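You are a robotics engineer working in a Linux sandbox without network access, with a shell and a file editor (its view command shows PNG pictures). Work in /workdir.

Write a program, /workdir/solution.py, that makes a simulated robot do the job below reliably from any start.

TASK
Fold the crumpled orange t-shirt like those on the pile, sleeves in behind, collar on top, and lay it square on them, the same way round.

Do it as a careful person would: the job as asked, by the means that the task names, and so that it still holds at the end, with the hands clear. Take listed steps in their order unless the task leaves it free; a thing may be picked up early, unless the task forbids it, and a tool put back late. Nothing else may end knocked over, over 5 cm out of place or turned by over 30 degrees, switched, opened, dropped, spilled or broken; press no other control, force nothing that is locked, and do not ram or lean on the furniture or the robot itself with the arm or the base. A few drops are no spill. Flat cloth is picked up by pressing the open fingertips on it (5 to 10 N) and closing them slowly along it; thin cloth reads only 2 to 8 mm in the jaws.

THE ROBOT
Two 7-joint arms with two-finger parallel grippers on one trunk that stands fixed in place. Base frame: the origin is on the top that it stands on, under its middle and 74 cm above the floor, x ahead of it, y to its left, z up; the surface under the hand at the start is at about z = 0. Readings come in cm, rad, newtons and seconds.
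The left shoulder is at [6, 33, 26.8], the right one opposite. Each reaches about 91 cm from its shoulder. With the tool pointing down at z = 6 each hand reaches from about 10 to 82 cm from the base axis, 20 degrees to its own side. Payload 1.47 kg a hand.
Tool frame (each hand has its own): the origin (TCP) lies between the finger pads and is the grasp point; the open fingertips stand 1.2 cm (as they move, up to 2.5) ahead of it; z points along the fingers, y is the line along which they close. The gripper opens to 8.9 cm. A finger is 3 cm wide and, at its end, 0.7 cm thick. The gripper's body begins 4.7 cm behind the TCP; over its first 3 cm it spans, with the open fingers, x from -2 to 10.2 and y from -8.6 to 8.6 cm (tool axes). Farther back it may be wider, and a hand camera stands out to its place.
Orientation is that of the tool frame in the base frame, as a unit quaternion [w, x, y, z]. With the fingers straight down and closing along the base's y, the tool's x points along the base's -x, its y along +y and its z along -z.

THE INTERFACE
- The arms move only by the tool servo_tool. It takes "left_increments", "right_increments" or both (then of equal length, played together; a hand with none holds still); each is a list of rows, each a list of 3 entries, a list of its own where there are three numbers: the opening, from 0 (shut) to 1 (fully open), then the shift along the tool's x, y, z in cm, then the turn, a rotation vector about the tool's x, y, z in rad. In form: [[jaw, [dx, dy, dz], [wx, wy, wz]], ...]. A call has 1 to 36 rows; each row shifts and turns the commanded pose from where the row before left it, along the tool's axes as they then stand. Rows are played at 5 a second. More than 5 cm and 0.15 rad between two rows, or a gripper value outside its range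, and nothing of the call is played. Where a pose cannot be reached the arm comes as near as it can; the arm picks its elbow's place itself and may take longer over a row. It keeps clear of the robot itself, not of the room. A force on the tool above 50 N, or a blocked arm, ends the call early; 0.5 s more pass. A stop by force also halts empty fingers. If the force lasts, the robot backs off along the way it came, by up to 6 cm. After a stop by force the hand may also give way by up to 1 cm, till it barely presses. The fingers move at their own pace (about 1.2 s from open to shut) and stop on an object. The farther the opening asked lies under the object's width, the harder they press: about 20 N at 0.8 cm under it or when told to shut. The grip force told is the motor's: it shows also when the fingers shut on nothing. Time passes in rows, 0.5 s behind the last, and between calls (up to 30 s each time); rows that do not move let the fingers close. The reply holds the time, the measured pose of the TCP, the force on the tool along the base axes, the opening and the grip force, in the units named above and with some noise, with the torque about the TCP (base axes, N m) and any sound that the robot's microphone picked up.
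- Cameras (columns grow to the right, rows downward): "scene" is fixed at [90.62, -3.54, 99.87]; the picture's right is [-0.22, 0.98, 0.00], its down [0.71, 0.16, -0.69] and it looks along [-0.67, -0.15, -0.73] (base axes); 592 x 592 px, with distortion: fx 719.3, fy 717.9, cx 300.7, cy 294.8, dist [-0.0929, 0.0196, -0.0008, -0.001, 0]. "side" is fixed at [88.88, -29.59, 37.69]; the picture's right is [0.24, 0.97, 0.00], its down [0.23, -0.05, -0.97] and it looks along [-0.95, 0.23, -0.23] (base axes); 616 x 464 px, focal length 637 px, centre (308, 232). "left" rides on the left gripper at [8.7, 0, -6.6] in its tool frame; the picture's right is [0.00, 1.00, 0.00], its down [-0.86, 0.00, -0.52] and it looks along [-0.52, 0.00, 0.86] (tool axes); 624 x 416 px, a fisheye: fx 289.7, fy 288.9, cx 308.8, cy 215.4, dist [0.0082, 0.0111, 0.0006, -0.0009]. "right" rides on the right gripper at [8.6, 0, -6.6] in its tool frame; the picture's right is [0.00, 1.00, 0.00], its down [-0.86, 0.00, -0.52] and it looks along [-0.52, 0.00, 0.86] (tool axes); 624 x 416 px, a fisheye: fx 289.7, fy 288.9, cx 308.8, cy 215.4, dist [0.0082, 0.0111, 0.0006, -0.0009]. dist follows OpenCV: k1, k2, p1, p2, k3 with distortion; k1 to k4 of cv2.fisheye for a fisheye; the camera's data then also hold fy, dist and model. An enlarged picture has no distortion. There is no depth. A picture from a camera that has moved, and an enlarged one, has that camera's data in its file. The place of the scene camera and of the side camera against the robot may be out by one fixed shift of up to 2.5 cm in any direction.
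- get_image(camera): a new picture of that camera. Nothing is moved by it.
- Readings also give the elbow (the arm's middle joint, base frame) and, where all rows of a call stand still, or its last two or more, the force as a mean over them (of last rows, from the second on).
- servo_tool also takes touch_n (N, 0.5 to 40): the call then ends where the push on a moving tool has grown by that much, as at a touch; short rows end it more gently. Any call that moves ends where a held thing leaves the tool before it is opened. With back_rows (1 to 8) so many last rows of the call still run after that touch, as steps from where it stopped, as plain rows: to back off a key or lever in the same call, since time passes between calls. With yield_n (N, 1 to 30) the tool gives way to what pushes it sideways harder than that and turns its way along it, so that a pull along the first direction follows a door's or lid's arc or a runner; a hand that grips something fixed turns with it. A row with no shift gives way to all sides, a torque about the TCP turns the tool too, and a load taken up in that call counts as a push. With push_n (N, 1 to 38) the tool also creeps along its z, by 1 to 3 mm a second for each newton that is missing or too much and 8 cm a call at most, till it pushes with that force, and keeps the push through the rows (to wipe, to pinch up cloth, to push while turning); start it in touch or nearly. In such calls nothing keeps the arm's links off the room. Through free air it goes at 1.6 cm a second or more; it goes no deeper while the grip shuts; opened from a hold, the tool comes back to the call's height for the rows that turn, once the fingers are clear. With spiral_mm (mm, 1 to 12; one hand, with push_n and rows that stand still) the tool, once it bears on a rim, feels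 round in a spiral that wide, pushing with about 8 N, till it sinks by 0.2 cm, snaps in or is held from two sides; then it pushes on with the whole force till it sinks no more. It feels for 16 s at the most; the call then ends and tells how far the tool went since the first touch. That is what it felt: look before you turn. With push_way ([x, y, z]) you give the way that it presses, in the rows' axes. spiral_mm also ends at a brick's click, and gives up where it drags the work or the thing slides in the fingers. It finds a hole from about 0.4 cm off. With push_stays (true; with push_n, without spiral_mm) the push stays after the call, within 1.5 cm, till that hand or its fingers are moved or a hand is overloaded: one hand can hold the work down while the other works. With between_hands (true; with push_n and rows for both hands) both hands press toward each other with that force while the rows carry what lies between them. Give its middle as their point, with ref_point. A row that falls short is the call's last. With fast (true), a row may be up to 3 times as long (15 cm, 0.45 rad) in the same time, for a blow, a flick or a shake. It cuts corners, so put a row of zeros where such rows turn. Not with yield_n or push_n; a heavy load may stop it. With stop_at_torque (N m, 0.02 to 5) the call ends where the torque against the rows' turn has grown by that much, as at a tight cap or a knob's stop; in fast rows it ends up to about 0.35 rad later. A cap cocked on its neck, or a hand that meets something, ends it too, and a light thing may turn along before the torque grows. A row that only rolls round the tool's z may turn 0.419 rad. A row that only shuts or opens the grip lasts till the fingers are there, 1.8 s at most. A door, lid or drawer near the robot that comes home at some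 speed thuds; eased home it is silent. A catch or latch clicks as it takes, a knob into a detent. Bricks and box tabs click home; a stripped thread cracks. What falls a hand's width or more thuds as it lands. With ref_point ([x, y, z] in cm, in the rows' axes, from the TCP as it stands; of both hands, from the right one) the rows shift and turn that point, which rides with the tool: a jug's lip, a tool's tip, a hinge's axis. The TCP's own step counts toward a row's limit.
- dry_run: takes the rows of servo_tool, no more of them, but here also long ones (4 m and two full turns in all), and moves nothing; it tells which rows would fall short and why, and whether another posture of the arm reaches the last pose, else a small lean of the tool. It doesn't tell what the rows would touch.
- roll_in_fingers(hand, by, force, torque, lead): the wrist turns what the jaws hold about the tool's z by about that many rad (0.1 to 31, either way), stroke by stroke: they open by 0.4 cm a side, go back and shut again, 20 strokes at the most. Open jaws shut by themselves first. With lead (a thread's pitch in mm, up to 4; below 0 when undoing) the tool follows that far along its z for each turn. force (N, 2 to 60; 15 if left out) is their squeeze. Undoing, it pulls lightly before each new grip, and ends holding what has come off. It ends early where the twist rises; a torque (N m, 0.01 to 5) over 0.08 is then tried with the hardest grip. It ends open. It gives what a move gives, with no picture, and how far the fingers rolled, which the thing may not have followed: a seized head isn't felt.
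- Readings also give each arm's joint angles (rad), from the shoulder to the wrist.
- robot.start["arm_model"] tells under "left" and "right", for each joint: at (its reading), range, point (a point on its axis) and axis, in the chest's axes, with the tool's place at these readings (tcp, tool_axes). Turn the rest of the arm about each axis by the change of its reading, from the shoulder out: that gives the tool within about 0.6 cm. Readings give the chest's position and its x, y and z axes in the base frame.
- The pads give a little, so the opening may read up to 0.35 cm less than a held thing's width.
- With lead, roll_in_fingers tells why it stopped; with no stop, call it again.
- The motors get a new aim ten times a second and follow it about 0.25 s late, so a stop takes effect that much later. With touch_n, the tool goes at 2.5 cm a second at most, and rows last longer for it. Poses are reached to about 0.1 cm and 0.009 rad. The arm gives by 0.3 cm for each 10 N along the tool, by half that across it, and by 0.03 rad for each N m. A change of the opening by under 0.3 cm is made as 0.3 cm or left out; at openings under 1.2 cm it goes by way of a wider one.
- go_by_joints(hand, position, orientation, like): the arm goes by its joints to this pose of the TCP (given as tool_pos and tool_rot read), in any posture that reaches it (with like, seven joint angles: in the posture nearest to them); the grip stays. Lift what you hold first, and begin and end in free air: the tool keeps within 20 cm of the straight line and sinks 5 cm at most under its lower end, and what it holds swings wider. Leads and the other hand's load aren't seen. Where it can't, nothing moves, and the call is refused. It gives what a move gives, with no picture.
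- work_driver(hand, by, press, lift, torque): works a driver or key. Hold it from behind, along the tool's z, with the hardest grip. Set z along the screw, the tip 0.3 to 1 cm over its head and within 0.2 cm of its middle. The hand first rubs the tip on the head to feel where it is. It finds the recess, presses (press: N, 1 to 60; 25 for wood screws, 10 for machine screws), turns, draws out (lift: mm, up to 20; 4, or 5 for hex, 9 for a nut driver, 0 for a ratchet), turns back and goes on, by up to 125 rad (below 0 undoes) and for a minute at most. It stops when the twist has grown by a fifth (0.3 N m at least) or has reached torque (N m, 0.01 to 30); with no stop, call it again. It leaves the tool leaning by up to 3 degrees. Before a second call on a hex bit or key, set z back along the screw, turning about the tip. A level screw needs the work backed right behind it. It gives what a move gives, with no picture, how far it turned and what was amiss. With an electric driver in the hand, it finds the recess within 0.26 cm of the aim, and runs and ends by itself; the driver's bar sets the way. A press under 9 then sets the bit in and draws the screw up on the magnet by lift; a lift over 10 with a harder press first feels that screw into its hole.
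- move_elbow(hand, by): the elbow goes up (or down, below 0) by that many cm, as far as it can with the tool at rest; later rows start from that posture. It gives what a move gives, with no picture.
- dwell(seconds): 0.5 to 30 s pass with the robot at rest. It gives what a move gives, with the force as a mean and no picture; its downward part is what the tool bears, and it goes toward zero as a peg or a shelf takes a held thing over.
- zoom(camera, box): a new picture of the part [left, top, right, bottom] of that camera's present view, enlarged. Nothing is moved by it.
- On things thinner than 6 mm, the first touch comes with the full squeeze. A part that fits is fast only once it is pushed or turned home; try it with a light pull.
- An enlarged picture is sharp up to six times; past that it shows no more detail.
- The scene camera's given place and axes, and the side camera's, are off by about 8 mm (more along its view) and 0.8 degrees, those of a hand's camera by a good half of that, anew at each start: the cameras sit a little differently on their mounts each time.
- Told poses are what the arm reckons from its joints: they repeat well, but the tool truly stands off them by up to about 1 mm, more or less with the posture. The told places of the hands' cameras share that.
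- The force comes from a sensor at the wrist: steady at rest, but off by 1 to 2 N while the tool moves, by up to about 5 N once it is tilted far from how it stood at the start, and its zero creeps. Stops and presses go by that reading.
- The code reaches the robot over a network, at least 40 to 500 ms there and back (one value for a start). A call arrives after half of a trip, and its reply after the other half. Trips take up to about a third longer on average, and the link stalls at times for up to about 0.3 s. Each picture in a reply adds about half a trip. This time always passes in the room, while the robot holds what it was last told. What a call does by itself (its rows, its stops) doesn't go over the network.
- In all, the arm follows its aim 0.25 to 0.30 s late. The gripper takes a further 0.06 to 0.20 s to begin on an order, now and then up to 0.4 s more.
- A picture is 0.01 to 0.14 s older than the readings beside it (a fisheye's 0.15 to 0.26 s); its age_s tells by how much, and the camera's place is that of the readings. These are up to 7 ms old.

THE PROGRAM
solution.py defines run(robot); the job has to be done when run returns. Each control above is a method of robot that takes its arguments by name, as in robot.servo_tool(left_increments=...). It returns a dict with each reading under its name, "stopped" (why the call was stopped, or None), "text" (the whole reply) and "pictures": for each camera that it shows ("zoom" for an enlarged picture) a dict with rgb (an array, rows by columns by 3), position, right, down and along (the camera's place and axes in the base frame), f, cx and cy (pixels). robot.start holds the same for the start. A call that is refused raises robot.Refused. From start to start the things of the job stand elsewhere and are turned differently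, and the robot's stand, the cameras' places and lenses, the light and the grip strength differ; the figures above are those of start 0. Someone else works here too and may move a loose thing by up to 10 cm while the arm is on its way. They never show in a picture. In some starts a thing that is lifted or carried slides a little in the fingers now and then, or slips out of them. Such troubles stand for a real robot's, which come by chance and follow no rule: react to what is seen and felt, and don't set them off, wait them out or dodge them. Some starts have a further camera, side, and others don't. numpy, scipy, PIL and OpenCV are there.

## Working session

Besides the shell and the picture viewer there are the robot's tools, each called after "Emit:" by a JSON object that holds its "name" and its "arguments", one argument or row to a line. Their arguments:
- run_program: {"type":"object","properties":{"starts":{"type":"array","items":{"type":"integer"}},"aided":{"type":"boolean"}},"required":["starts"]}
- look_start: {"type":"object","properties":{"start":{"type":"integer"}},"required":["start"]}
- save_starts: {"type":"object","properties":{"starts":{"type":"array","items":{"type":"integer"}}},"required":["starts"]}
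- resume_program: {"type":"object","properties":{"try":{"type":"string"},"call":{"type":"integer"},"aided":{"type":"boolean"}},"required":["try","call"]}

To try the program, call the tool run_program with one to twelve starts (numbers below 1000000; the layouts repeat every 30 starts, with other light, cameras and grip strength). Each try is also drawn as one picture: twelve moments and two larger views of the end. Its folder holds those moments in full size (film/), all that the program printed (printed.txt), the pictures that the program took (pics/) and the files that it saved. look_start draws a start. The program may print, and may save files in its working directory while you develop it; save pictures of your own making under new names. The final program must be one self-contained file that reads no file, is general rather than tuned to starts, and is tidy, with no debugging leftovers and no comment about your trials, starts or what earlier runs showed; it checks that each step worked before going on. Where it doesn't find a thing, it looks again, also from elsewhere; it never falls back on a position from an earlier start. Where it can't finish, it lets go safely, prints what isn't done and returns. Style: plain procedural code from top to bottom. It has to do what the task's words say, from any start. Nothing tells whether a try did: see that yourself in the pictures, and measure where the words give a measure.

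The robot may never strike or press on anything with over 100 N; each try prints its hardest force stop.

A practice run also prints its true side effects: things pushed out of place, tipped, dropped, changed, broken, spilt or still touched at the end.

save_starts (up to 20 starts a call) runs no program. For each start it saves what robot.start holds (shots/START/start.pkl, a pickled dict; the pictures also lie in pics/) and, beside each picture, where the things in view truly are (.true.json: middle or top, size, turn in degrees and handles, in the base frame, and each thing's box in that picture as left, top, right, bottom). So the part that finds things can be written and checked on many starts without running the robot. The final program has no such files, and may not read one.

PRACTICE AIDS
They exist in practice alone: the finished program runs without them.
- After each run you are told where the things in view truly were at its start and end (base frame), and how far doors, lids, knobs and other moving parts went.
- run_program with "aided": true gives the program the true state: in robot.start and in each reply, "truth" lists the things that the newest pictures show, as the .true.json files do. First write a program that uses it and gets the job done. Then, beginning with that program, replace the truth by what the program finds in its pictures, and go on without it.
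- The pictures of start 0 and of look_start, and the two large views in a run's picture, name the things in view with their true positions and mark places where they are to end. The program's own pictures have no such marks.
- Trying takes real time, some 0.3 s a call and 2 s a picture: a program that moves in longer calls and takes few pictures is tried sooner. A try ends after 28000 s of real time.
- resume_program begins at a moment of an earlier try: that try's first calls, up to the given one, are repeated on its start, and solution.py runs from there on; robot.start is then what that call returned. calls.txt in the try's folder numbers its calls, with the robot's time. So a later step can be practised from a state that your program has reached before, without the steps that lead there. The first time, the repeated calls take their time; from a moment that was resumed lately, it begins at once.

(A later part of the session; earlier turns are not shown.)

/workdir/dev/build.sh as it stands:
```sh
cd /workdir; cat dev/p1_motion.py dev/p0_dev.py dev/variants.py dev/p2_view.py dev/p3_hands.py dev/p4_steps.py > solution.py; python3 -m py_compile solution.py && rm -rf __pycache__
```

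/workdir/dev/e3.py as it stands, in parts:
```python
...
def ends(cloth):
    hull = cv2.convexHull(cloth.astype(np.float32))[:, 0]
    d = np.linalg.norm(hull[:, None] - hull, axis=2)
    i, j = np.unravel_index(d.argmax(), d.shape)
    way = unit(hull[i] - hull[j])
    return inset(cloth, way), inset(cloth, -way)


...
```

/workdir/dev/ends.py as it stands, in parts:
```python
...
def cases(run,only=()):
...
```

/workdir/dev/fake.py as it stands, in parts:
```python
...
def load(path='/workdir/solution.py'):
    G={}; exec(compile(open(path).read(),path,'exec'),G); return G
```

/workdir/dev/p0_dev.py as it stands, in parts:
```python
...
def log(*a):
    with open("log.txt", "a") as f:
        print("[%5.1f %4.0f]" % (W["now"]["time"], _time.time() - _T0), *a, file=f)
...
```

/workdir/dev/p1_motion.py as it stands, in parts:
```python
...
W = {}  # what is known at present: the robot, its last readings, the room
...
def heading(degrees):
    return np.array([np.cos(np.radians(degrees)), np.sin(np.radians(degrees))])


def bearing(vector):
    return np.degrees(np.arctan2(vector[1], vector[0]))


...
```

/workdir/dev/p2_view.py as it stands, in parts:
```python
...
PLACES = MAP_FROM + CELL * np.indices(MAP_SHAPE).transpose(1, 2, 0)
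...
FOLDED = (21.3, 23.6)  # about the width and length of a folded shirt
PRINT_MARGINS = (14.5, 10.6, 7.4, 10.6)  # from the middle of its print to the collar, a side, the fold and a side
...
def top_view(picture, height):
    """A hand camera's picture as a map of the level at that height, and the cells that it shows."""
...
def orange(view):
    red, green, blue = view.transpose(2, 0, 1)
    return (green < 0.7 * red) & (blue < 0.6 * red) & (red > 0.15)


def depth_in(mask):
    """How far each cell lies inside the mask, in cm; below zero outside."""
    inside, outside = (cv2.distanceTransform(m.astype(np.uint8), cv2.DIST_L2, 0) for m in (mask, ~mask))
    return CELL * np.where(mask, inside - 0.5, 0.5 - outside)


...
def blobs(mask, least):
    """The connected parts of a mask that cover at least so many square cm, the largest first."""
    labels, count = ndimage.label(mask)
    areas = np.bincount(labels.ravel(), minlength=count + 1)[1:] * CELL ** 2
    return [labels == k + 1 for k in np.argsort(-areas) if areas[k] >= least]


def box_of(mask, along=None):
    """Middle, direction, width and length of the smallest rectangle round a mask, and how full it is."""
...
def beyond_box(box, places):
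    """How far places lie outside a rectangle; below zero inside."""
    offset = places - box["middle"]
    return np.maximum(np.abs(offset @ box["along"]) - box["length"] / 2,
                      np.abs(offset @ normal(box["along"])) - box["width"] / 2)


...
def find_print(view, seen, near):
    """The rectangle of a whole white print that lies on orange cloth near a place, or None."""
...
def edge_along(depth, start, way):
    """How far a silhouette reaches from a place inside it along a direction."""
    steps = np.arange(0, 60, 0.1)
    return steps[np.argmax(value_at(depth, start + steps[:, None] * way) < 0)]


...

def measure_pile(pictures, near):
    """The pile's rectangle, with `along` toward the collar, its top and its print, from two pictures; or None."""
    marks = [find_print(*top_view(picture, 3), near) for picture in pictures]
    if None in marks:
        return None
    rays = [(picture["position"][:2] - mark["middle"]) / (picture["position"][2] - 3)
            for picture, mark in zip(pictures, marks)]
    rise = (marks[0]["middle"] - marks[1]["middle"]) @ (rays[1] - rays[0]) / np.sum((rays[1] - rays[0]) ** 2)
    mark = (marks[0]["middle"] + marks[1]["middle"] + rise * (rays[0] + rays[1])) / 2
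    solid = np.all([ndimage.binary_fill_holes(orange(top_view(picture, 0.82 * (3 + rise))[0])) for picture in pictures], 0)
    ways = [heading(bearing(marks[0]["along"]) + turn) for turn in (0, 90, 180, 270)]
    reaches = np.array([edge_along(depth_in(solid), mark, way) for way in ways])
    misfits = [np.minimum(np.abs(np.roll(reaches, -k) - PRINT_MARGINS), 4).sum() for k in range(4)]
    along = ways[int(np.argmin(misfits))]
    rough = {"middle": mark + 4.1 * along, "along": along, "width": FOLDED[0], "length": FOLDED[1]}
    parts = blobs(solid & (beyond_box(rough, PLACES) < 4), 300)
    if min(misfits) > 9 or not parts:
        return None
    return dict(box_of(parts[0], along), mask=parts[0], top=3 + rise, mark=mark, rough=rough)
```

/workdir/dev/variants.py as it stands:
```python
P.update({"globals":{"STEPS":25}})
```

View /workdir/dev/a.png

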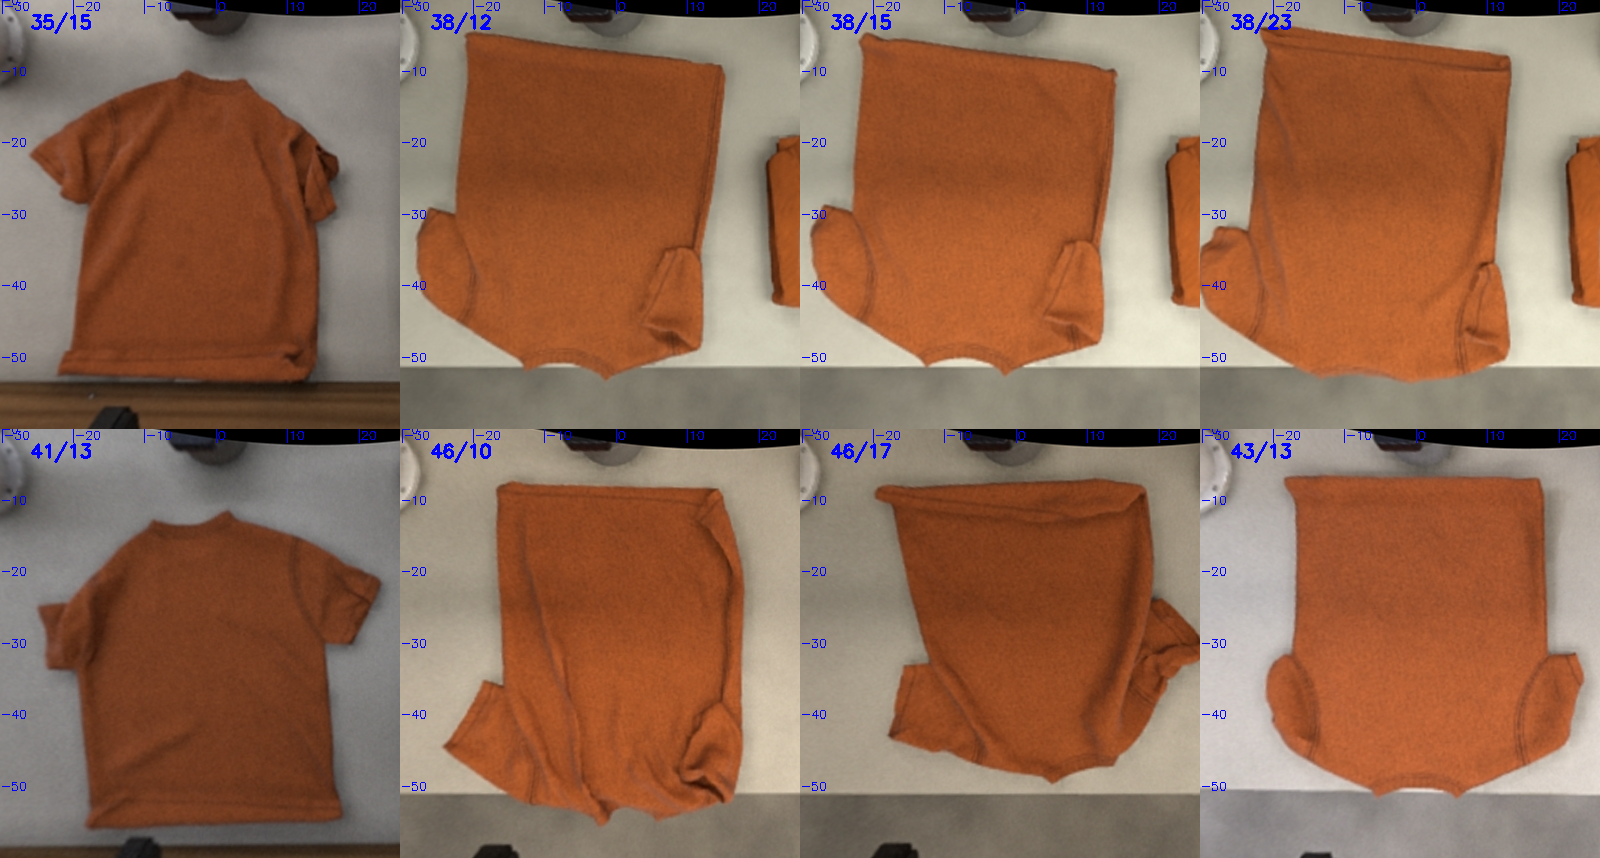

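```bash
cd /workdir; for s in 30 43 32 38 45 46; do echo == $s; python3 - $s <<'E'
import sys,re
T=open('runs/043_start%s/log.txt'%sys.argv[1]).read()
for part in T.split('LOOK ')[1:]:
    if '  place' in part:
        L=part.split('\n'); k=[i for i,l in enumerate(L) if '  place' in l][0]
        print(L[0][:150], [l[14:] for l in L if 'free' in l], [l[l.index('room'):][:100] for l in L[:k] if "plan ['left'" in l][:1])
        for l in L[k+3:k+(14 if sys.argv[1] in('43','30') else 5)]:
            if 'plan' in l: continue
            print('     ',re.sub(r' q\[[^\]]*\]','',l[13:]).strip()[:170])
E
done 2>&1 | cut -c1-300
```

```text
== 30
15 halved area 448 print 0 call 140 {'middle': [37.96, 3.87], 'along': [1.0, 0.06], 'width': 21.9, 'length': 23.79, 'fill': 0.86} None [' free 20.4 of 23.2 turn -2.642545223236084'] ['room 1.2 cost 4.1 it6 bend 4.1 Ljoints 1.2@3 Lwalls 1.9@9 Rjoints 1.3@3 = 2.2@3 tilts [5, 0]']
      l [28.1, 10.8, 1.0, 272.7, -0.4, 8.7] g3.36 F[-0.2, 1.0, 3.8] r [27.9, -4.8, 0.8, 92.4, -0.5, -0.2] g3.40 F[0.6, -1.2, 6.3]
      l [28.4, 10.7, 0.8, 272.5, -11.7, 8.4] g1.77 F[0.4, 0.5, 3.6] r [28.1, -4.6, 0.8, 92.4, -11.8, -0.7] g1.96 F[-0.2, -0.5, 4.4]
      !! stopped in row 5 (left hand): the arm was blocked (arm near the robot's body); the commanded pose is now the measured one
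      l [30.9, 10.7, 9.7, 272.5, -11.7, 8.4] g3.95 F[-0.1, 0.0, 0.0] r [30.6, -4.7, 9.6, 92.4, -11.6, -0.8] g3.95 F[0.3, -0.2, -0.1]
      back 2.9 it1 bend 0.1
      l [36.0, 15.0, 43.5, 0.1, 16.2, 0.0] g8.87 F[-0.2, 0.1, 0.1] r [36.1, -14.9, 43.5, 360.1, 16.2, 0.0] g8.83 F[0.3, -0.7, 0.0]
      
17 on_pile area 454 print 0 call 159 {'middle': [38.29, 3.94], 'along': [1.0, 0.03], 'width': 22.08, 'length': 23.43, 'fill': 0.88} None [' free 20.4 of 23.2 turn -1.7357046604156494'] ['room 2.3 cost 8.4 it4 bend 10.3  tilts [25, 3]']
      l [28.2, 10.5, 1.3, 271.8, -0.8, 25.2] g3.36 F[-0.2, 1.4, 4.0] r [28.2, -4.2, 0.9, 271.5, -0.0, -3.8] g3.36 F[0.4, -1.1, 5.6]
      l [29.3, 10.5, 1.2, 271.6, -19.5, 24.8] g0.72 F[-0.7, 0.9, 5.5] r [29.2, -4.1, 0.8, 272.0, -20.9, -4.8] g0.80 F[-2.1, -0.8, 9.8]
      l [47.6, 11.8, 30.1, 272.0, 13.9, 17.0] g0.51 F[0.1, -1.0, -0.4] r [48.0, -3.8, 29.8, 271.1, 10.2, -15.0] g0.65 F[0.5, 1.1, -0.4]
      l [18.2, 39.8, 28.3, 269.7, 25.5, 20.6] g0.47 F[0.2, -1.5, -0.4] r [18.1, 24.1, 28.4, 270.2, 10.3, -13.8] g0.65 F[0.5, 0.9, -0.4]
      l [39.7, 39.9, 7.9, 270.3, 52.0, 15.3] g0.47 F[-0.1, -1.8, 0.0] r [39.7, 24.4, 8.0, 270.3, 36.9, -29.8] g0.61 F[0.2, 0.7, -0.4]
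      l [39.6, 39.8, 6.0, 270.2, 52.2, 15.2] g0.47 F[0.1, -1.3, 0.1] r [39.8, 24.4, 6.1, 270.2, 37.0, -29.9] g0.61 F[0.6, 0.3, 1.5]
      !! stopped in row 5 (right hand): the force on the tool changed by as much as was asked; the commanded pose now lies on the row's line, as far along as t
== 43
17 halved area 444 print 0 call 140 {'middle': [39.5, 0.87], 'along': [1.0, 0.0], 'width': 21.5, 'length': 22.75, 'fill': 0.91} None [' free 19.7 of 22.5 turn 0.0'] ['room 2.3 cost 2.6 it8 bend 10.8  tilts [18, 5]']
      l [29.5, 8.4, 1.2, 269.8, -0.0, 18.8] g3.46 F[0.1, 0.8, 3.5] r [29.7, -7.2, 0.8, 89.9, -0.3, 5.3] g3.46 F[0.3, 0.0, 5.8]
      l [30.6, 8.4, 1.0, 269.6, -20.2, 18.9] g0.76 F[-0.8, 0.2, 3.2] r [30.8, -7.1, 0.7, 90.0, -17.7, 5.0] g0.76 F[-0.6, -1.4, 8.0]
      l [48.8, 8.9, 29.7, 270.2, 0.5, 17.2] g0.72 F[0.3, -1.8, -0.5] r [48.8, -7.2, 29.6, 89.7, 10.2, -14.8] g0.68 F[-0.2, 1.6, -0.2]
      l [20.0, 50.4, 27.8, 269.6, -16.3, 7.8] g0.68 F[-0.3, -1.3, -0.4] r [18.4, 34.5, 27.6, 90.2, 21.8, -21.5] g0.68 F[0.1, 1.1, -0.4]
      !! stopped in row 16 (left hand): the arm was blocked (upper arm on something outside); the commanded pose is now the measured one
      l [31.2, 8.9, 3.2, 270.0, -19.0, 19.0] g0.68 F[-0.5, -0.2, -0.6] r [30.8, -7.1, 1.9, 90.3, -22.0, 5.2] g0.68 F[-0.1, -0.5, 1.8]
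      !! left hand out of reach, approached as far as the arm can: row 31 (row 31: joint 5 at its end (1 is at the shoulder); short by 1.6 cm and 0.052 rad)
      l [37.3, 5.9, 12.3, 270.0, -29.3, 40.0] g3.99 F[-0.4, 0.4, -0.9] r [33.2, -7.0, 10.9, 90.4, -11.4, -0.3] g3.95 F[0.7, -0.1, 0.5]
19 on_pile area 421 print 0 call 164 {'middle': [38.74, 0.96], 'along': [0.03, 1.0], 'width': 21.67, 'length': 21.78, 'fill': 0.89} None [' free 18.6 of 21.4 turn 3.3776299953460693'] ['room 0.9 cost 4.6 it2 bend 3.9 Ljoints 0.9@3 Lwalls 1.8@9 Rjoints 1.1@3 = 1.6@3 tilts [2, 1]']
      l [30.5, 8.3, 1.2, 267.8, 0.3, 25.8] g3.46 F[-0.1, 2.0, 4.6] r [29.2, -6.3, 1.1, 267.9, -0.3, -1.7] g3.50 F[0.5, -0.8, 5.7]
      l [31.5, 8.1, 1.2, 267.7, -11.7, 26.7] g0.80 F[-1.0, 0.1, 7.7] r [30.3, -6.2, 1.0, 268.2, -12.1, -1.0] g0.91 F[-1.5, -1.2, 8.7]
      l [47.9, 8.3, 28.3, 268.1, 5.3, 13.2] g0.76 F[0.0, -1.9, -0.9] r [47.1, -7.4, 28.2, 267.9, 9.5, -17.7] g0.80 F[0.0, 1.9, 0.1]
      l [19.1, 50.0, 26.8, 271.5, 9.0, 6.6] g0.76 F[0.3, -1.1, -0.1] r [19.5, 34.5, 26.6, 271.0, 11.6, -23.1] g0.80 F[-0.4, 0.7, -0.2]
      l [38.9, 50.4, 7.9, 271.3, 51.7, 15.6] g0.76 F[0.2, -1.6, -0.3] r [39.3, 35.1, 8.2, 271.5, 22.2, -39.0] g0.80 F[-0.9, 1.4, 0.4]
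      l [38.8, 50.3, 5.7, 271.3, 51.8, 15.5] g0.76 F[0.6, -1.9, 1.3] r [39.3, 35.1, 6.0, 271.5, 22.3, -39.0] g0.80 F[-0.4, 0.6, 1.7]
      !! stopped in row 5 (left hand): the force on the tool changed by as much as was asked; the commanded pose now lies on the row's line, as far along as th
== 32
19 halved area 469 print 0 call 184 {'middle': [39.55, -2.19], 'along': [-1.0, 0.04], 'width': 22.6, 'length': 23.48, 'fill': 0.88} None [' free 20.5 of 23.3 turn 1.4688034057617188'] ['room -1.1 cost 9.5 it4 bend 12.7 Ljoints 2.2@3 Rself -1.1@3 = 2.1@3 tilts [2, 16]']
      l [29.8, 6.6, 1.0, 268.4, -0.4, 1.2] g3.36 F[-0.9, 0.2, 4.6] r [29.5, -10.2, 0.8, 88.5, -0.3, -1.3] g3.40 F[-0.1, -0.9, 5.1]
      l [30.8, 6.4, 0.9, 268.0, -12.2, 1.8] g0.72 F[-0.6, -0.5, 5.5] r [30.6, -9.9, 0.8, 88.5, -12.4, -1.0] g0.80 F[-2.3, 0.3, 12.5]
== 38
26 halved area 452 print 0 call 190 {'middle': [42.72, -6.07], 'along': [0.17, 0.98], 'width': 22.1, 'length': 22.61, 'fill': 0.91} None [' free 19.2 of 22.0 turn 12.375442028045654'] ['room -1.2 cost 9.1 it4 bend 6.3 Lreach 0.1@3 Ljoints 1.3@3 Rjoints 2.1@3 Rself -1.2@3 Rmast -0.4@9 R']
      l [34.8, 4.0, 0.8, 259.4, 0.1, 2.9] g3.40 F[-0.5, 0.9, 4.4] r [32.5, -12.6, 0.9, 79.4, 0.0, 0.2] g3.43 F[-0.6, -0.1, 5.4]
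      l [35.8, 3.6, 0.7, 259.1, -11.2, 5.3] g0.44 F[-1.0, -0.2, 4.6] r [33.5, -12.7, 0.8, 79.6, -11.9, 2.5] g0.68 F[-2.7, 0.8, 6.4]
== 45
14 halved area 471 print 0 call 108 {'middle': [41.14, 2.45], 'along': [0.99, 0.11], 'width': 21.7, 'length': 24.27, 'fill': 0.89} None [' free 21.2 of 24.0 turn -6.2034478187561035'] ['room 2.4 cost 2.5 it5 bend 10.5  tilts [26, 0]']
      l [29.8, 8.4, 1.4, 276.0, -3.2, 26.4] g3.43 F[-0.4, 0.9, 2.8] r [32.1, -6.2, 0.8, 276.2, -0.3, -0.3] g3.43 F[-0.2, -0.8, 5.2]
      l [30.9, 8.5, 1.2, 276.3, -23.1, 24.1] g0.75 F[-1.6, 0.3, 5.6] r [33.2, -5.9, 0.7, 276.6, -22.0, -3.1] g0.75 F[-1.3, -0.5, 7.3]
== 46
30 halved area 441 print 0 call 222 {'middle': [38.51, 0.44], 'along': [-1.0, 0.06], 'width': 22.36, 'length': 22.49, 'fill': 0.88} None [' free 19.4 of 22.2 turn 3.1798324584960938'] ['room 0.8 cost 4.6 it1 bend 1.3 Ljoints 0.8@3 Rjoints 1.4@3 = 1.9@3 tilts [0, 0]']
      l [29.9, 9.2, 0.8, 266.9, -0.4, 1.5] g3.37 F[0.3, 0.8, 5.5] r [28.5, -7.0, 1.0, 87.0, -0.2, -3.2] g3.40 F[-0.2, 0.0, 3.5]
      l [31.1, 8.9, 0.8, 267.0, -12.9, 2.2] g0.88 F[-0.3, 0.3, 12.4] r [29.5, -6.9, 1.0, 86.9, -12.4, -1.9] g0.80 F[-1.9, 0.2, 8.3]
```

```bash
cd /workdir; awk '/LOOK 17 /,/LOOK 19/' runs/043_start43/log.txt | grep -A12 "  place" | cut -c1-330 | tail -9; grep -h "blocked" runs/043_start*/log.txt runs/030_start*/log.txt | cut -c1-140; python3 - <<'E'
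import json
t=json.load(open('/workdir/shots/13/pics/000_scene.true.json')); print([ (x['name'],x.get('centre'),x.get('size')) for x in t['things']])
E
```

```text
[381.6 3432]     l [30.6, 8.4, 1.0, 269.6, -20.2, 18.9] g0.76 F[-0.8, 0.2, 3.2] q[2.41, 0.25, -1.36, 2.72, 2.42, 0.12, 0.28] r [30.8, -7.1, 0.7, 90.0, -17.7, 5.0] g0.76 F[-0.6, -1.4, 8.0] q[-0.67, -0.37, 1.75, 2.76, 0.2, 0.25, 2.48]
[381.6 3432]   plan carry -17.7 it2 bend 8.3 Ljoints -17.7@8 Lself -1.8@8 = -0.7@5
[385.1 3518]     l [48.8, 8.9, 29.7, 270.2, 0.5, 17.2] g0.72 F[0.3, -1.8, -0.5] q[2.89, -0.87, -1.65, 1.14, 2.42, -1.55, -0.61] r [48.8, -7.2, 29.6, 89.7, 10.2, -14.8] g0.68 F[-0.2, 1.6, -0.2] q[-0.18, 0.13, 0.6, 1.67, 0.24, 1.43, 1.96]
[385.1 3518]   plan carry -15.8 it3 bend 16.1 Ljoints -15.8@5 Lself 0.2@0 Lwalls 0.4@2 = 0.5@2
[390.6 3601]     l [20.0, 50.4, 27.8, 269.6, -16.3, 7.8] g0.68 F[-0.3, -1.3, -0.4] q[0.79, -1.31, -0.71, 2.32, 2.46, -1.63, -1.31] r [18.4, 34.5, 27.6, 90.2, 21.8, -21.5] g0.68 F[0.1, 1.1, -0.4] q[0.65, 0.7, 0.91, 1.26, -0.09, 1.1, 2.94]
[390.6 3601]     !! stopped in row 16 (left hand): the arm was blocked (upper arm on something outside); the commanded pose is now the measured one
[397.9 3712]     l [31.2, 8.9, 3.2, 270.0, -19.0, 19.0] g0.68 F[-0.5, -0.2, -0.6] q[1.75, -0.01, -0.97, 2.61, 3.06, -0.08, -0.72] r [30.8, -7.1, 1.9, 90.3, -22.0, 5.2] g0.68 F[-0.1, -0.5, 1.8] q[-0.5, -0.6, 1.73, 2.75, 0.68, 0.32, 2.19]
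[397.9 3712]     !! left hand out of reach, approached as far as the arm can: row 31 (row 31: joint 5 at its end (1 is at the shoulder); short by 1.6 cm and 0.052 rad)
[397.9 3713]   plan release -0.4 it5 bend 5.4 Ljoints -0.4@0 Rself 2.0@0
[319.2 3285]     !! stopped in row 5 (left hand): the arm was blocked (arm near the robot's body); the commanded pose is now the measured on
[708.4 5899]     !! stopped in row 4 (left hand): the arm was blocked (arm near the robot's body); the commanded pose is now the measured on
[390.6 3601]     !! stopped in row 16 (left hand): the arm was blocked (upper arm on something outside); the commanded pose is now the measu
[184.1 2929]     !! stopped in row 4 (right hand): the arm was blocked (arm near the robot's body); the commanded pose is now the measured o
[('orange t-shirt', [19.2, -3.0, 2.6], None), ('folded orange t-shirt', [30.7, 42.1, 3.1], [21.5, 24.4, 2.1]), ('folded orange t-shirt', [31.0, 41.7, 1.0], [21.5, 24.4, 2.1])]
```

View /workdir/runs/043_start43/film.png

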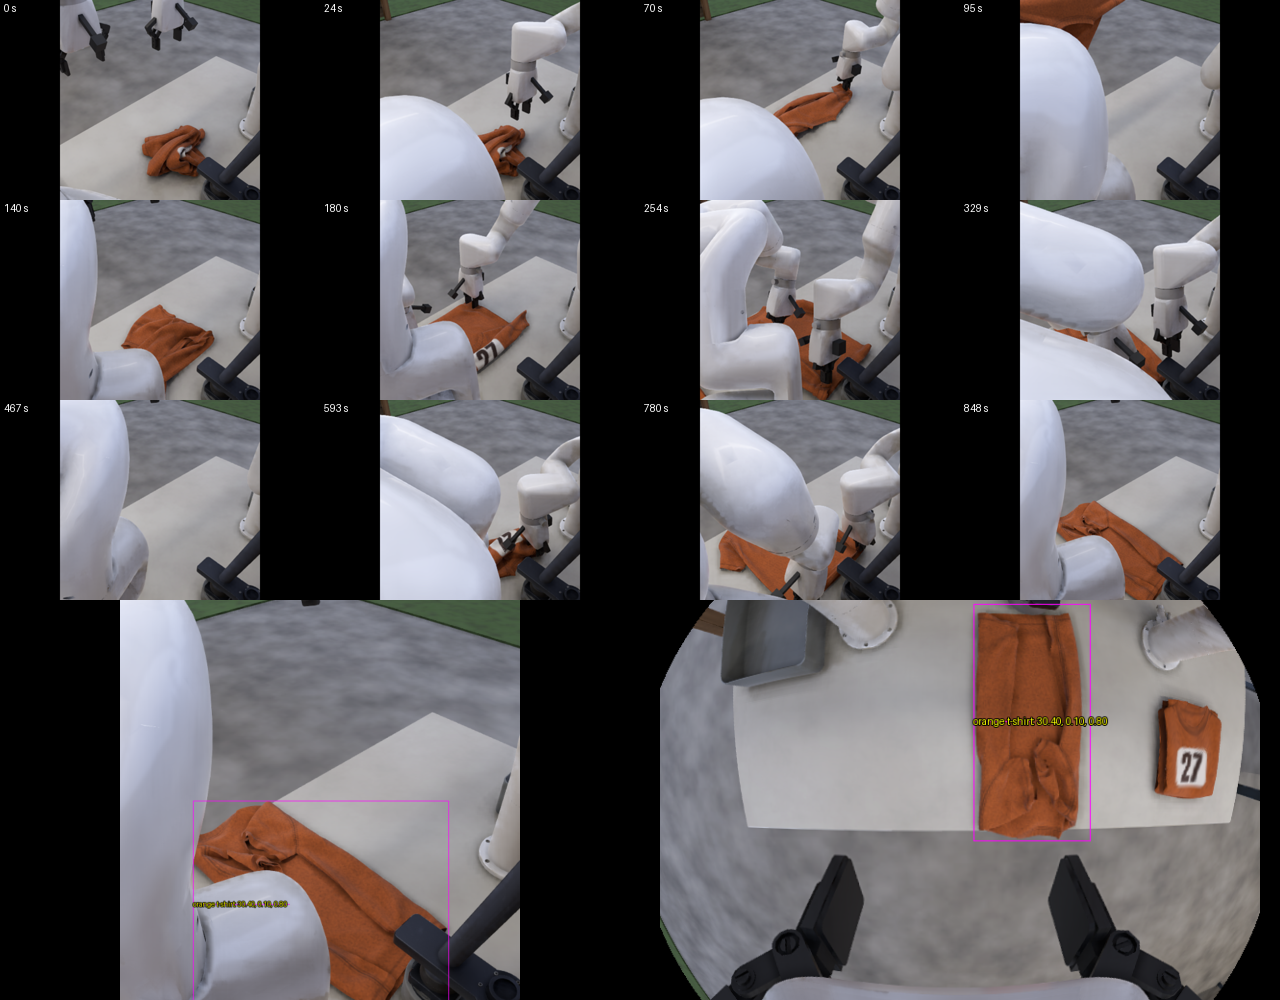

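```bash
cd /workdir; grep -hE "plan (carry|on|release|slide) -|  back -|plan (carry|on) 0\.[0-2]" runs/043_start*/log.txt | cut -c14-150 | sort | head -40; grep -c "plan carry" runs/043_start*/log.txt | cut -d: -f2 | paste -sd+ | bc; awk '/708.4 5899/{print}' runs/043_start*/log.txt | cut -c1-300; grep -l "708.4 5899" runs/043_start*/log.txt; grep -h '!!' runs/043_start*/log.txt | grep -v "changed by as much" | sed -E 's/.*!! //; s/[0-9.]+/N/g' | cut -c1-120 | sort | uniq -c | sort -rn | head -20
```

```text
  back -16.6 it1 bend 1.1 Ljoints -16.6@2 Lself 1.5@2 Lwalls -2.8@2
  back -16.7 it0 bend 0.0 Ljoints -16.7@2 Lself 0.4@2
  back -16.7 it0 bend 0.0 Ljoints -16.7@2 Lself 1.0@2
  back -16.7 it0 bend 0.0 Ljoints -16.7@2 Lself 1.1@2
  back -16.7 it0 bend 0.0 Ljoints -16.7@2 Lself 1.1@2
  back -16.7 it0 bend 0.0 Ljoints -16.7@2 Lself 1.2@2
  back -16.7 it1 bend 1.0 Ljoints -16.7@2 Lself 1.4@2 Lwalls -2.8@2
  back -16.7 it1 bend 1.0 Ljoints -16.7@2 Lself 1.4@2 Lwalls -2.8@2
  back -16.7 it1 bend 1.9 Ljoints -16.7@2 Lself 0.5@2
  back -16.7 it1 bend 3.2 Ljoints -16.7@2 Lself 1.2@2
  back -16.8 it0 bend 0.0 Ljoints -16.8@2 Lself 0.1@2
  back -16.8 it1 bend 1.3 Ljoints -16.8@2 Lself -0.1@2
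  back -29.0 it0 bend 0.0 Ljoints -29.0@2 Lself -5.4@2
  back -29.1 it0 bend 0.0 Ljoints -29.1@2 Lself -4.8@2
  back -29.2 it0 bend 0.0 Ljoints -29.2@2 Lself -4.8@2
  plan carry -15.8 it3 bend 16.1 Ljoints -15.8@5 Lself 0.2@0 Lwalls 0.4@2 = 0.5@2
  plan carry -17.7 it2 bend 8.3 Ljoints -17.7@8 Lself -1.8@8 = -0.7@5
  plan carry -30.6 it0 bend 0.0 Rreach -30.6@0 Rwalls 1.2@4
  plan carry -33.3 it0 bend 0.0 Rreach -33.3@0 Rwalls -0.9@4
  plan carry -52.2 it0 bend 0.0 Rreach -52.2@0 Rmast -0.1@0 Rtable 0.7@0
  plan carry -75.8 it0 bend 0.0 Lreach -75.8@0 Ljoints -1.7@0 Lself -0.8@0 Lwalls 1.3@4
  plan on -27.6 it0 bend 0.0 Ljoints -27.6@2 Lmast 0.4@4 = -0.9@3
  plan on -31.8 it0 bend 0.0 Ljoints -31.8@3 Lmast 0.8@4 = -1.0@3
  plan on -32.7 it0 bend 0.0 Ljoints -32.7@3 Lmast 0.2@4 = -0.6@3
  plan on -33.1 it0 bend 0.0 Rjoints -33.1@2
  plan on -33.9 it0 bend 0.0 Ljoints -33.9@2 Lmast -4.0@3 = -1.7@2
  plan on -6.1 it5 bend 21.6 Ljoints -6.1@2 Lmast -1.2@4
  plan release -0.1 it0 bend 0.0 Rtable -0.1@0
  plan release -0.4 it5 bend 5.4 Ljoints -0.4@0 Rself 2.0@0
  plan release -0.5 it3 bend 6.4 Ljoints 0.6@5 Lself -0.5@2 Lmast 1.8@4
  plan release -4.7 it0 bend 0.0 Lmast -4.7@0
[708.4 5899]     l [16.0, -27.5, 7.2, 99.4, -24.9, 48.1] g4.02 F[0.0, 0.0, 0.7] q[0.98, 0.46, 0.5, 2.14, -2.3, 0.55, 2.09] r [18.7, -42.5, 7.0, 99.6, -29.9, -60.0] g4.02 F[1.4, -1.8, -2.0] q[0.16, -0.88, -1.87, 2.66, -0.19, 1.32, 0.25]
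[708.4 5899]     !! stopped in row 4 (left hand): the arm was blocked (arm near the robot's body); the commanded pose is now the measured one
runs/043_start35/log.txt
      4 stopped in row N (right hand): the held thing left the tool; the commanded pose is now the measured one
      3 left hand out of reach, approached as far as the arm can: row N (row N: the arm would meet the robot's body; short by N 
      2 stopped in row N (left hand): the arm was blocked (arm near the robot's body); the commanded pose is now the measured on
      1 stopped in row N (left hand): the arm was blocked (upper arm on something outside); the commanded pose is now the measur
      1 left hand out of reach, approached as far as the arm can: row N (row N: joint N at its end (N is at the shoulder); shortbash: bc: command not found
```

```bash
cd /workdir; grep -B4 -A2 -E "plan carry -(30|33|52|75)|plan release -4.7" runs/043_start*/log.txt | sed -E 's/runs.043_//; s/ F\[[^]]*\]//g' | cut -c1-250 | head -50
```

```text
start30/log.txt-[706.8 6324]     l [46.3, 2.0, 9.8, 180.1, 0.1, 0.0] g3.36 q[0.6, 0.26, 0.06, 2.04, -0.02, 0.85, 0.67] r [15.3, 1.8, 9.7, 180.2, -3.6, 2.6] g3.36 q[0.28, -0.36, 1.07, 2.55, 0.34, 0.83, 1.08]
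start30/log.txt-[708.4 6330]     l [46.7, 2.0, 0.8, 180.1, 0.1, 0.0] g3.36 q[0.6, 0.44, 0.06, 2.08, -0.04, 0.63, 0.68] r [15.4, 2.0, 0.8, 180.2, -1.1, -0.2] g3.36 q[0.08, 0.18, 1.17, 2.63, -0.42, 0.46, 1.62]
start30/log.txt-[709.6 6339]     l [46.7, 1.9, 0.3, 180.1, -0.0, 0.1] g3.40 q[0.6, 0.45, 0.06, 2.08, -0.04, 0.61, 0.68] r [15.5, 2.1, 0.2, 180.1, -1.3, -0.1] g3.40 q[0.14, 0.21, 1.1, 2.62, -0.48, 0.46, 1.67]
start30/log.txt-[711.4 6353]     l [46.8, 0.3, 0.4, 180.2, 0.0, 0.0] g0.61 q[0.62, 0.48, 0.06, 2.03, -0.04, 0.64, 0.71] r [15.6, 0.6, 0.3, 180.2, -1.6, -0.3] g0.40 q[0.05, 0.14, 1.19, 2.68, -0.4, 0.42, 1.6]
start30/log.txt:[711.4 6353]   plan carry -33.3 it0 bend 0.0 Rreach -33.3@0 Rwalls -0.9@4
start30/log.txt-[716.3 6392]     l [49.5, 9.6, 49.4, 269.8, -14.8, 0.2] g0.47 q[0.59, 0.02, -0.02, 1.24, -0.14, 1.66, 2.11] r [49.7, -19.6, 49.6, 269.8, -17.8, -1.2] g0.40 q[0.37, -0.2, -0.02, 1.5, -0.09, 1.54, -1.23]
start30/log.txt-[718.1 6405]     l [49.5, 11.7, 49.4, 269.7, -14.8, 0.2] g0.47 q[0.56, -0.02, -0.04, 1.29, -0.13, 1.65, 2.07] r [49.7, -21.5, 49.5, 269.9, -17.8, -1.5] g0.40 q[0.35, -0.22, -0.04, 1.52, -0.08, 1.54, -1.27]
--
start35/log.txt-[277.3 3077]     l [46.7, 2.8, 9.9, 0.8, -10.7, 0.2] g3.43 q[0.51, 0.17, 0.17, 2.21, -0.24, 0.63, -2.27] r [15.4, 2.4, 9.9, 180.2, 2.3, -0.3] g3.35 q[0.25, -0.34, 1.03, 2.54, 0.45, 0.84, 0.94]
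start35/log.txt-[278.9 3085]     l [46.5, 2.7, 1.0, 0.7, -10.3, -0.1] g3.43 q[0.54, 0.36, 0.12, 2.24, -0.38, 0.43, -2.15] r [15.4, 2.3, 0.7, 180.3, -0.5, 0.1] g3.35 q[0.13, 0.19, 1.13, 2.62, -0.41, 0.48, 1.61]
start35/log.txt-[280.2 3102]     l [46.7, 2.6, 0.4, 0.7, -10.3, 0.2] g3.43 q[0.54, 0.38, 0.12, 2.23, -0.38, 0.41, -2.14] r [15.5, 2.4, 0.2, 180.3, -0.6, -0.0] g3.39 q[0.17, 0.22, 1.07, 2.61, -0.46, 0.47, 1.65]
start35/log.txt-[282.2 3132]     l [46.9, 1.0, 0.5, 0.3, -10.6, 0.4] g0.62 q[0.56, 0.41, 0.12, 2.19, -0.39, 0.42, -2.12] r [15.6, 0.9, 0.3, 180.3, -0.3, -0.3] g0.47 q[0.07, 0.16, 1.17, 2.67, -0.36, 0.42, 1.55]
start35/log.txt:[282.2 3132]   plan carry -52.2 it0 bend 0.0 Rreach -52.2@0 Rmast -0.1@0 Rtable 0.7@0
start35/log.txt-[286.7 3201]     l [7.1, 11.5, 49.8, 89.7, 15.8, -3.5] g0.39 q[0.29, -0.62, 0.4, 1.6, 0.47, 2.35, -0.69] r [6.9, -16.9, 49.8, 269.7, 20.5, 15.5] g0.47 q[1.01, -0.49, 0.04, 1.61, 0.29, 2.42, -0.34]
start35/log.txt-[288.9 3224]     l [7.1, 14.0, 49.8, 89.7, 15.8, -3.3] g0.39 q[0.32, -0.66, 0.34, 1.63, 0.44, 2.37, -0.74] r [7.0, -19.3, 49.8, 269.5, 20.5, 15.3] g0.47 q[1.01, -0.55, 0.01, 1.64, 0.26, 2.45, -0.37]
--
start43/log.txt-[815.9 6629]     l [8.6, -14.6, 9.9, 182.1, 2.8, 1.8] g2.01 q[-0.47, -0.41, 1.9, 2.17, 0.58, 0.89, 1.12] r [43.1, -21.8, 9.8, 361.9, 0.4, -2.7] g2.62 q[0.4, -0.12, -0.13, 2.5, 0.05, 0.75, -2.94]
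start43/log.txt-[817.3 6632]     r [43.2, -21.7, 0.8, 361.9, -0.2, -0.2] g2.62 q[0.41, 0.13, -0.11, 2.55, 0.04, 0.46, -2.91] l [8.5, -14.5, 0.8, 181.8, 0.6, 0.5] g2.01 q[-0.69, -0.59, 2.19, 2.18, 0.76, 0.74, 1.01]
start43/log.txt-[818.7 6638]     r [43.3, -21.7, 0.3, 361.9, -0.5, -0.4] g2.62 q[0.4, 0.15, -0.1, 2.55, 0.04, 0.43, -2.91] l [8.5, -14.7, 0.4, 181.8, 0.7, 0.5] g2.05 q[-0.7, -0.6, 2.2, 2.17, 0.77, 0.74, 1.0]
start43/log.txt-[820.7 6653]     r [43.4, -20.4, 0.2, 361.8, -0.8, -0.0] g0.23 q[0.43, 0.16, -0.1, 2.54, 0.03, 0.43, -2.86] l [8.5, -13.7, 0.4, 181.7, 0.6, 0.8] g0.08 q[-0.67, -0.58, 2.19, 2.22, 0.78, 0.71, 1.0]
start43/log.txt:[820.7 6654]   plan release -4.7 it0 bend 0.0 Lmast -4.7@0
start43/log.txt-[823.2 6671]     l [8.6, -11.1, 8.1, 182.2, 0.6, 0.6] g3.99 q[-0.33, -0.35, 1.82, 2.31, 0.5, 0.8, 1.18] r [43.3, -17.9, 7.9, 361.8, -0.6, -0.4] g3.95 q[0.45, -0.03, -0.07, 2.47, 0.0, 0.69, -2.79]
start43/log.txt-[823.2 6672]   back 2.7 it3 bend 1.2 
--
start45/log.txt-[140.3 1574]     l [45.3, 2.3, 9.8, 179.9, 0.2, -0.5] g3.35 q[0.57, 0.23, 0.09, 2.07, -0.03, 0.84, 0.69] r [15.5, 2.6, 9.9, 179.9, -1.8, -2.3] g3.35 q[0.27, -0.41, 1.06, 2.58, 0.48, 0.78, 0.96]
start45/log.txt-[141.9 1584]     l [45.3, 2.2, 0.8, 180.0, -0.2, 0.1] g3.35 q[0.53, 0.41, 0.13, 2.13, -0.1, 0.6, 0.73] r [15.7, 2.6, 0.8, 179.9, -0.8, 0.0] g3.35 q[-0.64, -0.21, 2.01, 2.61, 0.39, 0.47, 1.03]
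start45/log.txt-[143.2 1604]     l [45.4, 2.1, 0.3, 179.9, -0.3, 0.2] g3.41 q[0.53, 0.42, 0.13, 2.13, -0.1, 0.58, 0.74] r [15.6, 2.7, 0.3, 180.0, -0.8, -0.2] g3.41 q[-0.68, -0.23, 2.07, 2.6, 0.44, 0.46, 0.99]
start45/log.txt-[145.1 1645]     l [45.5, 0.4, 0.3, 179.9, -0.5, 0.5] g0.44 q[0.55, 0.45, 0.14, 2.08, -0.1, 0.6, 0.76] r [15.7, 1.2, 0.3, 180.2, -0.8, -0.5] g0.39 q[-0.61, -0.18, 1.97, 2.66, 0.37, 0.42, 1.03]
start45/log.txt:[145.1 1645]   plan carry -30.6 it0 bend 0.0 Rreach -30.6@0 Rwalls 1.2@4
start45/log.txt-[149.5 1736]     l [49.2, 13.7, 49.6, 270.5, -15.0, -0.2] g0.44 q[0.43, -0.06, 0.06, 1.33, -0.12, 1.65, 2.05] r [49.1, -13.9, 49.9, 270.4, -22.4, -2.4] g0.39 q[0.33, -0.22, 0.14, 1.54, -0.11, 1.44, -1.12]
start45/log.txt-[151.5 1766]     l [49.1, 15.6, 49.5, 270.5, -14.9, -0.1] g0.44 q[0.41, -0.1, 0.04, 1.37, -0.11, 1.64, 2.0] r [49.1, -16.0, 49.9, 270.3, -22.6, -2.4] g0.39 q[0.31, -0.25, 0.1, 1.58, -0.09, 1.43, -1.16]
--
start45/log.txt-[257.5 2451]     l [29.6, 9.3, 10.8, 276.3, 4.5, 26.4] g3.41 q[-0.39, -0.67, 0.91, 2.77, 1.17, 1.1, 1.38] r [31.8, -6.4, 10.8, 276.2, 0.9, -1.6] g3.43 q[0.41, -0.21, 0.37, 2.54, 0.15, 0.79, -1.01]
start45/log.txt-[259.9 2465]     l [29.7, 9.0, 2.4, 276.0, -3.2, 26.4] g3.41 q[-0.26, -0.24, 1.04, 2.84, 1.54, 0.48, 1.05] r [32.0, -6.2, 1.8, 276.3, -0.1, -0.2] g3.43 q[0.39, 0.06, 0.4, 2.6, -0.05, 0.48, -0.84]
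start45/log.txt-[262.0 2495]     l [29.8, 8.4, 1.4, 276.0, -3.2, 26.4] g3.43 q[-0.28, -0.12, 1.08, 2.81, 1.59, 0.38, 0.98] r [32.1, -6.2, 0.8, 276.2, -0.3, -0.3] g3.43 q[0.4, 0.1, 0.39, 2.61, -0.09, 0.44, -0.81]
start45/log.txt-[264.5 2531]     l [30.9, 8.5, 1.2, 276.3, -23.1, 24.1] g0.75 q[-0.36, -0.0, 1.15, 2.72, 3.06, 0.16, -0.59] r [33.2, -5.9, 0.7, 276.6, -22.0, -3.1] g0.75 q[0.6, 0.08, 0.15, 2.68, -1.32, 0.24, 0.34]
start45/log.txt:[264.5 2531]   plan carry -75.8 it0 bend 0.0 Lreach -75.8@0 Ljoints -1.7@0 Lself -0.8@0 Lwalls 1.3@4
start45/log.txt-[268.6 2586]     l [50.1, 11.5, 31.2, 276.0, 9.5, 17.2] g0.73 q[-0.16, 0.09, 0.47, 1.66, 0.3, 1.48, 1.94] r [51.9, -4.3, 30.8, 275.8, 11.9, -13.6] g0.68 q[0.52, 0.3, -0.14, 1.38, 0.34, 1.57, -1.3]
start45/log.txt-[268.6 2586]   plan carry 2.8 it1 bend 0.1 
```

```bash
cd /workdir; python3 - <<'E'
p='dev/p2_view.py'; s=open(p).read()
old=s[s.index('def measure_pile'):]
new='''def measure_pile(pictures, near):
    """The pile's rectangle, with `along` toward the collar, its top and its print, from two pictures; or None."""
    level = 6.0
    marks = [find_print(*top_view(picture, level), near) for picture in pictures]
    if None in marks:
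        return None
    rays = [(picture["position"][:2] - mark["middle"]) / (picture["position"][2] - level)
            for picture, mark in zip(pictures, marks)]
    rise = (marks[0]["middle"] - marks[1]["middle"]) @ (rays[1] - rays[0]) / np.sum((rays[1] - rays[0]) ** 2)
    mark, top = (marks[0]["middle"] + marks[1]["middle"] + rise * (rays[0] + rays[1])) / 2, level + rise
    solid = np.all([ndimage.binary_fill_holes(orange(top_view(picture, 0.82 * top)[0])) for picture in pictures], 0)
    ways = [heading(bearing(marks[0]["along"]) + turn) for turn in (0, 90, 180, 270)]
    reaches = np.array([edge_along(depth_in(solid), mark, way) for way in ways])
    misfits = [np.minimum(np.abs(np.roll(reaches, -k) - PRINT_MARGINS), 4).sum() for k in range(4)]
    log("  margins", reaches.round(1), np.round(misfits, 1), [round(float(m[k]), 1) for m in marks for k in ("width", "length", "fill")])  #DEV
    along = ways[int(np.argmin(misfits))]
    rough = {"middle": mark + 4.1 * along, "along": along, "width": FOLDED[0], "length": FOLDED[1]}
    parts = blobs(solid & (beyond_box(rough, PLACES) < 4), 300)
    if min(misfits) > 9 or not parts:
        return None
    return dict(box_of(parts[0], along), mask=parts[0], top=top, mark=mark, rough=rough)
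'''
s=s.replace(old,new); open(p,'w').write(s)
E
sh dev/build.sh; cat > dev/judge.py <<'E'
import sys,numpy as np
sys.path.insert(0,'/workdir/dev'); import ends,fake
G=fake.load(); W=G['W']; G['log']=lambda *a: print('   ',*a)
for s,n,Wd,prs in ends.cases(sys.argv[1],sys.argv[2:]):
    W.update(Wd); print(s,n)
    seen=G['measure_pile'](prs[0],W['pile']['middle'])
    print('    ->',G['lies_neatly'](seen,W['pile']))
E
python3 dev/judge.py 043
```

```text
30 19
      margins [13.2 13.5  8.2  9.4] [ 6.2  8.  12.1 13. ] [9.8, 13.1, 0.9, 9.8, 12.9, 0.9]
      square? growth 0.8 3.6 fill 0.84 out 1.2
    -> False
32 21
      margins [12.2 13.6  9.   8.6] [ 8.9  5.3 13.  11.2] [9.6, 12.9, 0.9, 9.7, 13.1, 0.9]
      square? growth 0.8 0.8 fill 0.88 out 1.0
      neat? edges [0.5 0.5] mark [1.1 1.6] rise 4.1 turn 5
    -> True
35 32
      margins [10.   8.9 10.  13.3] [11.   9.2 11.   3.9] [9.9, 12.6, 0.9, 10.1, 12.5, 0.9]
      square? growth 0.2 0.1 fill 0.90 out 0.8
      neat? edges [0.6 0.6] mark [ 1.8 -1. ] rise 3.4 turn 2
    -> True
38 28
      margins [12.7 12.9 10.  11. ] [ 7.1  7.9 10.7 10.2] [10.1, 13.0, 0.9, 10.1, 13.1, 0.9]
      square? growth -0.6 4.3 fill 0.87 out 0.9
    -> False
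39 18
      margins [ 9.2  8.5 10.6 13.9] [12.6  9.4 11.1  3.1] [9.6, 12.6, 0.9, 9.6, 12.7, 0.9]
      square? growth 0.6 0.8 fill 0.86 out 1.3
      neat? edges [0.8 0.8] mark [ 0.4 -0.2] rise 3.7 turn 2
    -> True
41 23
      margins [ 9.   7.4 10.3 13.5] [13.   9.9 11.7  2.9] [9.9, 12.8, 0.9, 9.8, 12.9, 0.9]
      square? growth -0.5 1.2 fill 0.82 out 1.9
    -> False
41 43
      margins [ 9.3  9.5 10.5 12.4] [10.   9.4  8.8  5.6] [9.8, 12.5, 0.9, 9.8, 12.6, 0.9]
      square? growth -0.3 -0.3 fill 0.91 out 0.6
      neat? edges [ 0.  -0.1] mark [ 1.9 -0.2] rise 3.9 turn 0
    -> True
43 21
      margins [10.1 15.7 10.2  6.9] [14.5  2.6 14.4  8.9] [9.8, 12.5, 0.9, 9.3, 12.9, 0.9]
      square? growth -0.1 1.4 fill 0.88 out 1.3
      neat? edges [1.1 2. ] mark [-1.7 -1.7] rise 3.8 turn 0
    -> False
45 16
      margins [11.7 12.5  9.9 10.2] [ 7.6  6.6 10.3  9.8] [10.1, 12.9, 0.9, 10.1, 12.9, 0.9]
      square? growth 1.0 2.2 fill 0.87 out 1.2
      neat? edges [0.5 1.2] mark [2.5 0.7] rise 3.4 turn 2
    -> True
46 32
      margins [ 9.7 14.  10.9  8.4] [13.1  2.7 11.5  9.2] [9.8, 12.7, 0.9, 10.2, 12.5, 0.9]
      square? growth 1.0 0.5 fill 0.90 out 0.6
      neat? edges [0.8 0.6] mark [ 0.2 -1.7] rise 3.2 turn 2
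    -> True
47 18
      margins [11.2  7.3  9.7 14.3] [12.6  9.5 14.8  1.8] [9.2, 12.5, 0.9, 9.3, 12.7, 0.9]
      square? growth -0.3 2.4 fill 0.85 out 1.1
      neat? edges [1.1 1.3] mark [ 1.1 -1.3] rise 3.7 turn 7
    -> True
47 35
      margins [10.4  8.2 10.1 13.8] [12.3  8.7 12.6  2.2] [9.6, 12.6, 0.9, 9.6, 12.6, 0.9]
      square? growth 0.2 1.4 fill 0.87 out 1.5
    -> False
49 23
      margins [ 9.2 10.7 10.4 12.1] [8.6 9.4 7.4 7.3] [9.9, 12.8, 0.9, 10.1, 12.8, 0.9]
      square? growth 0.5 -0.5 fill 0.91 out 0.6
      neat? edges [0.4 0. ] mark [ 3.2 -0.3] rise 4.0 turn 6
    -> True
```

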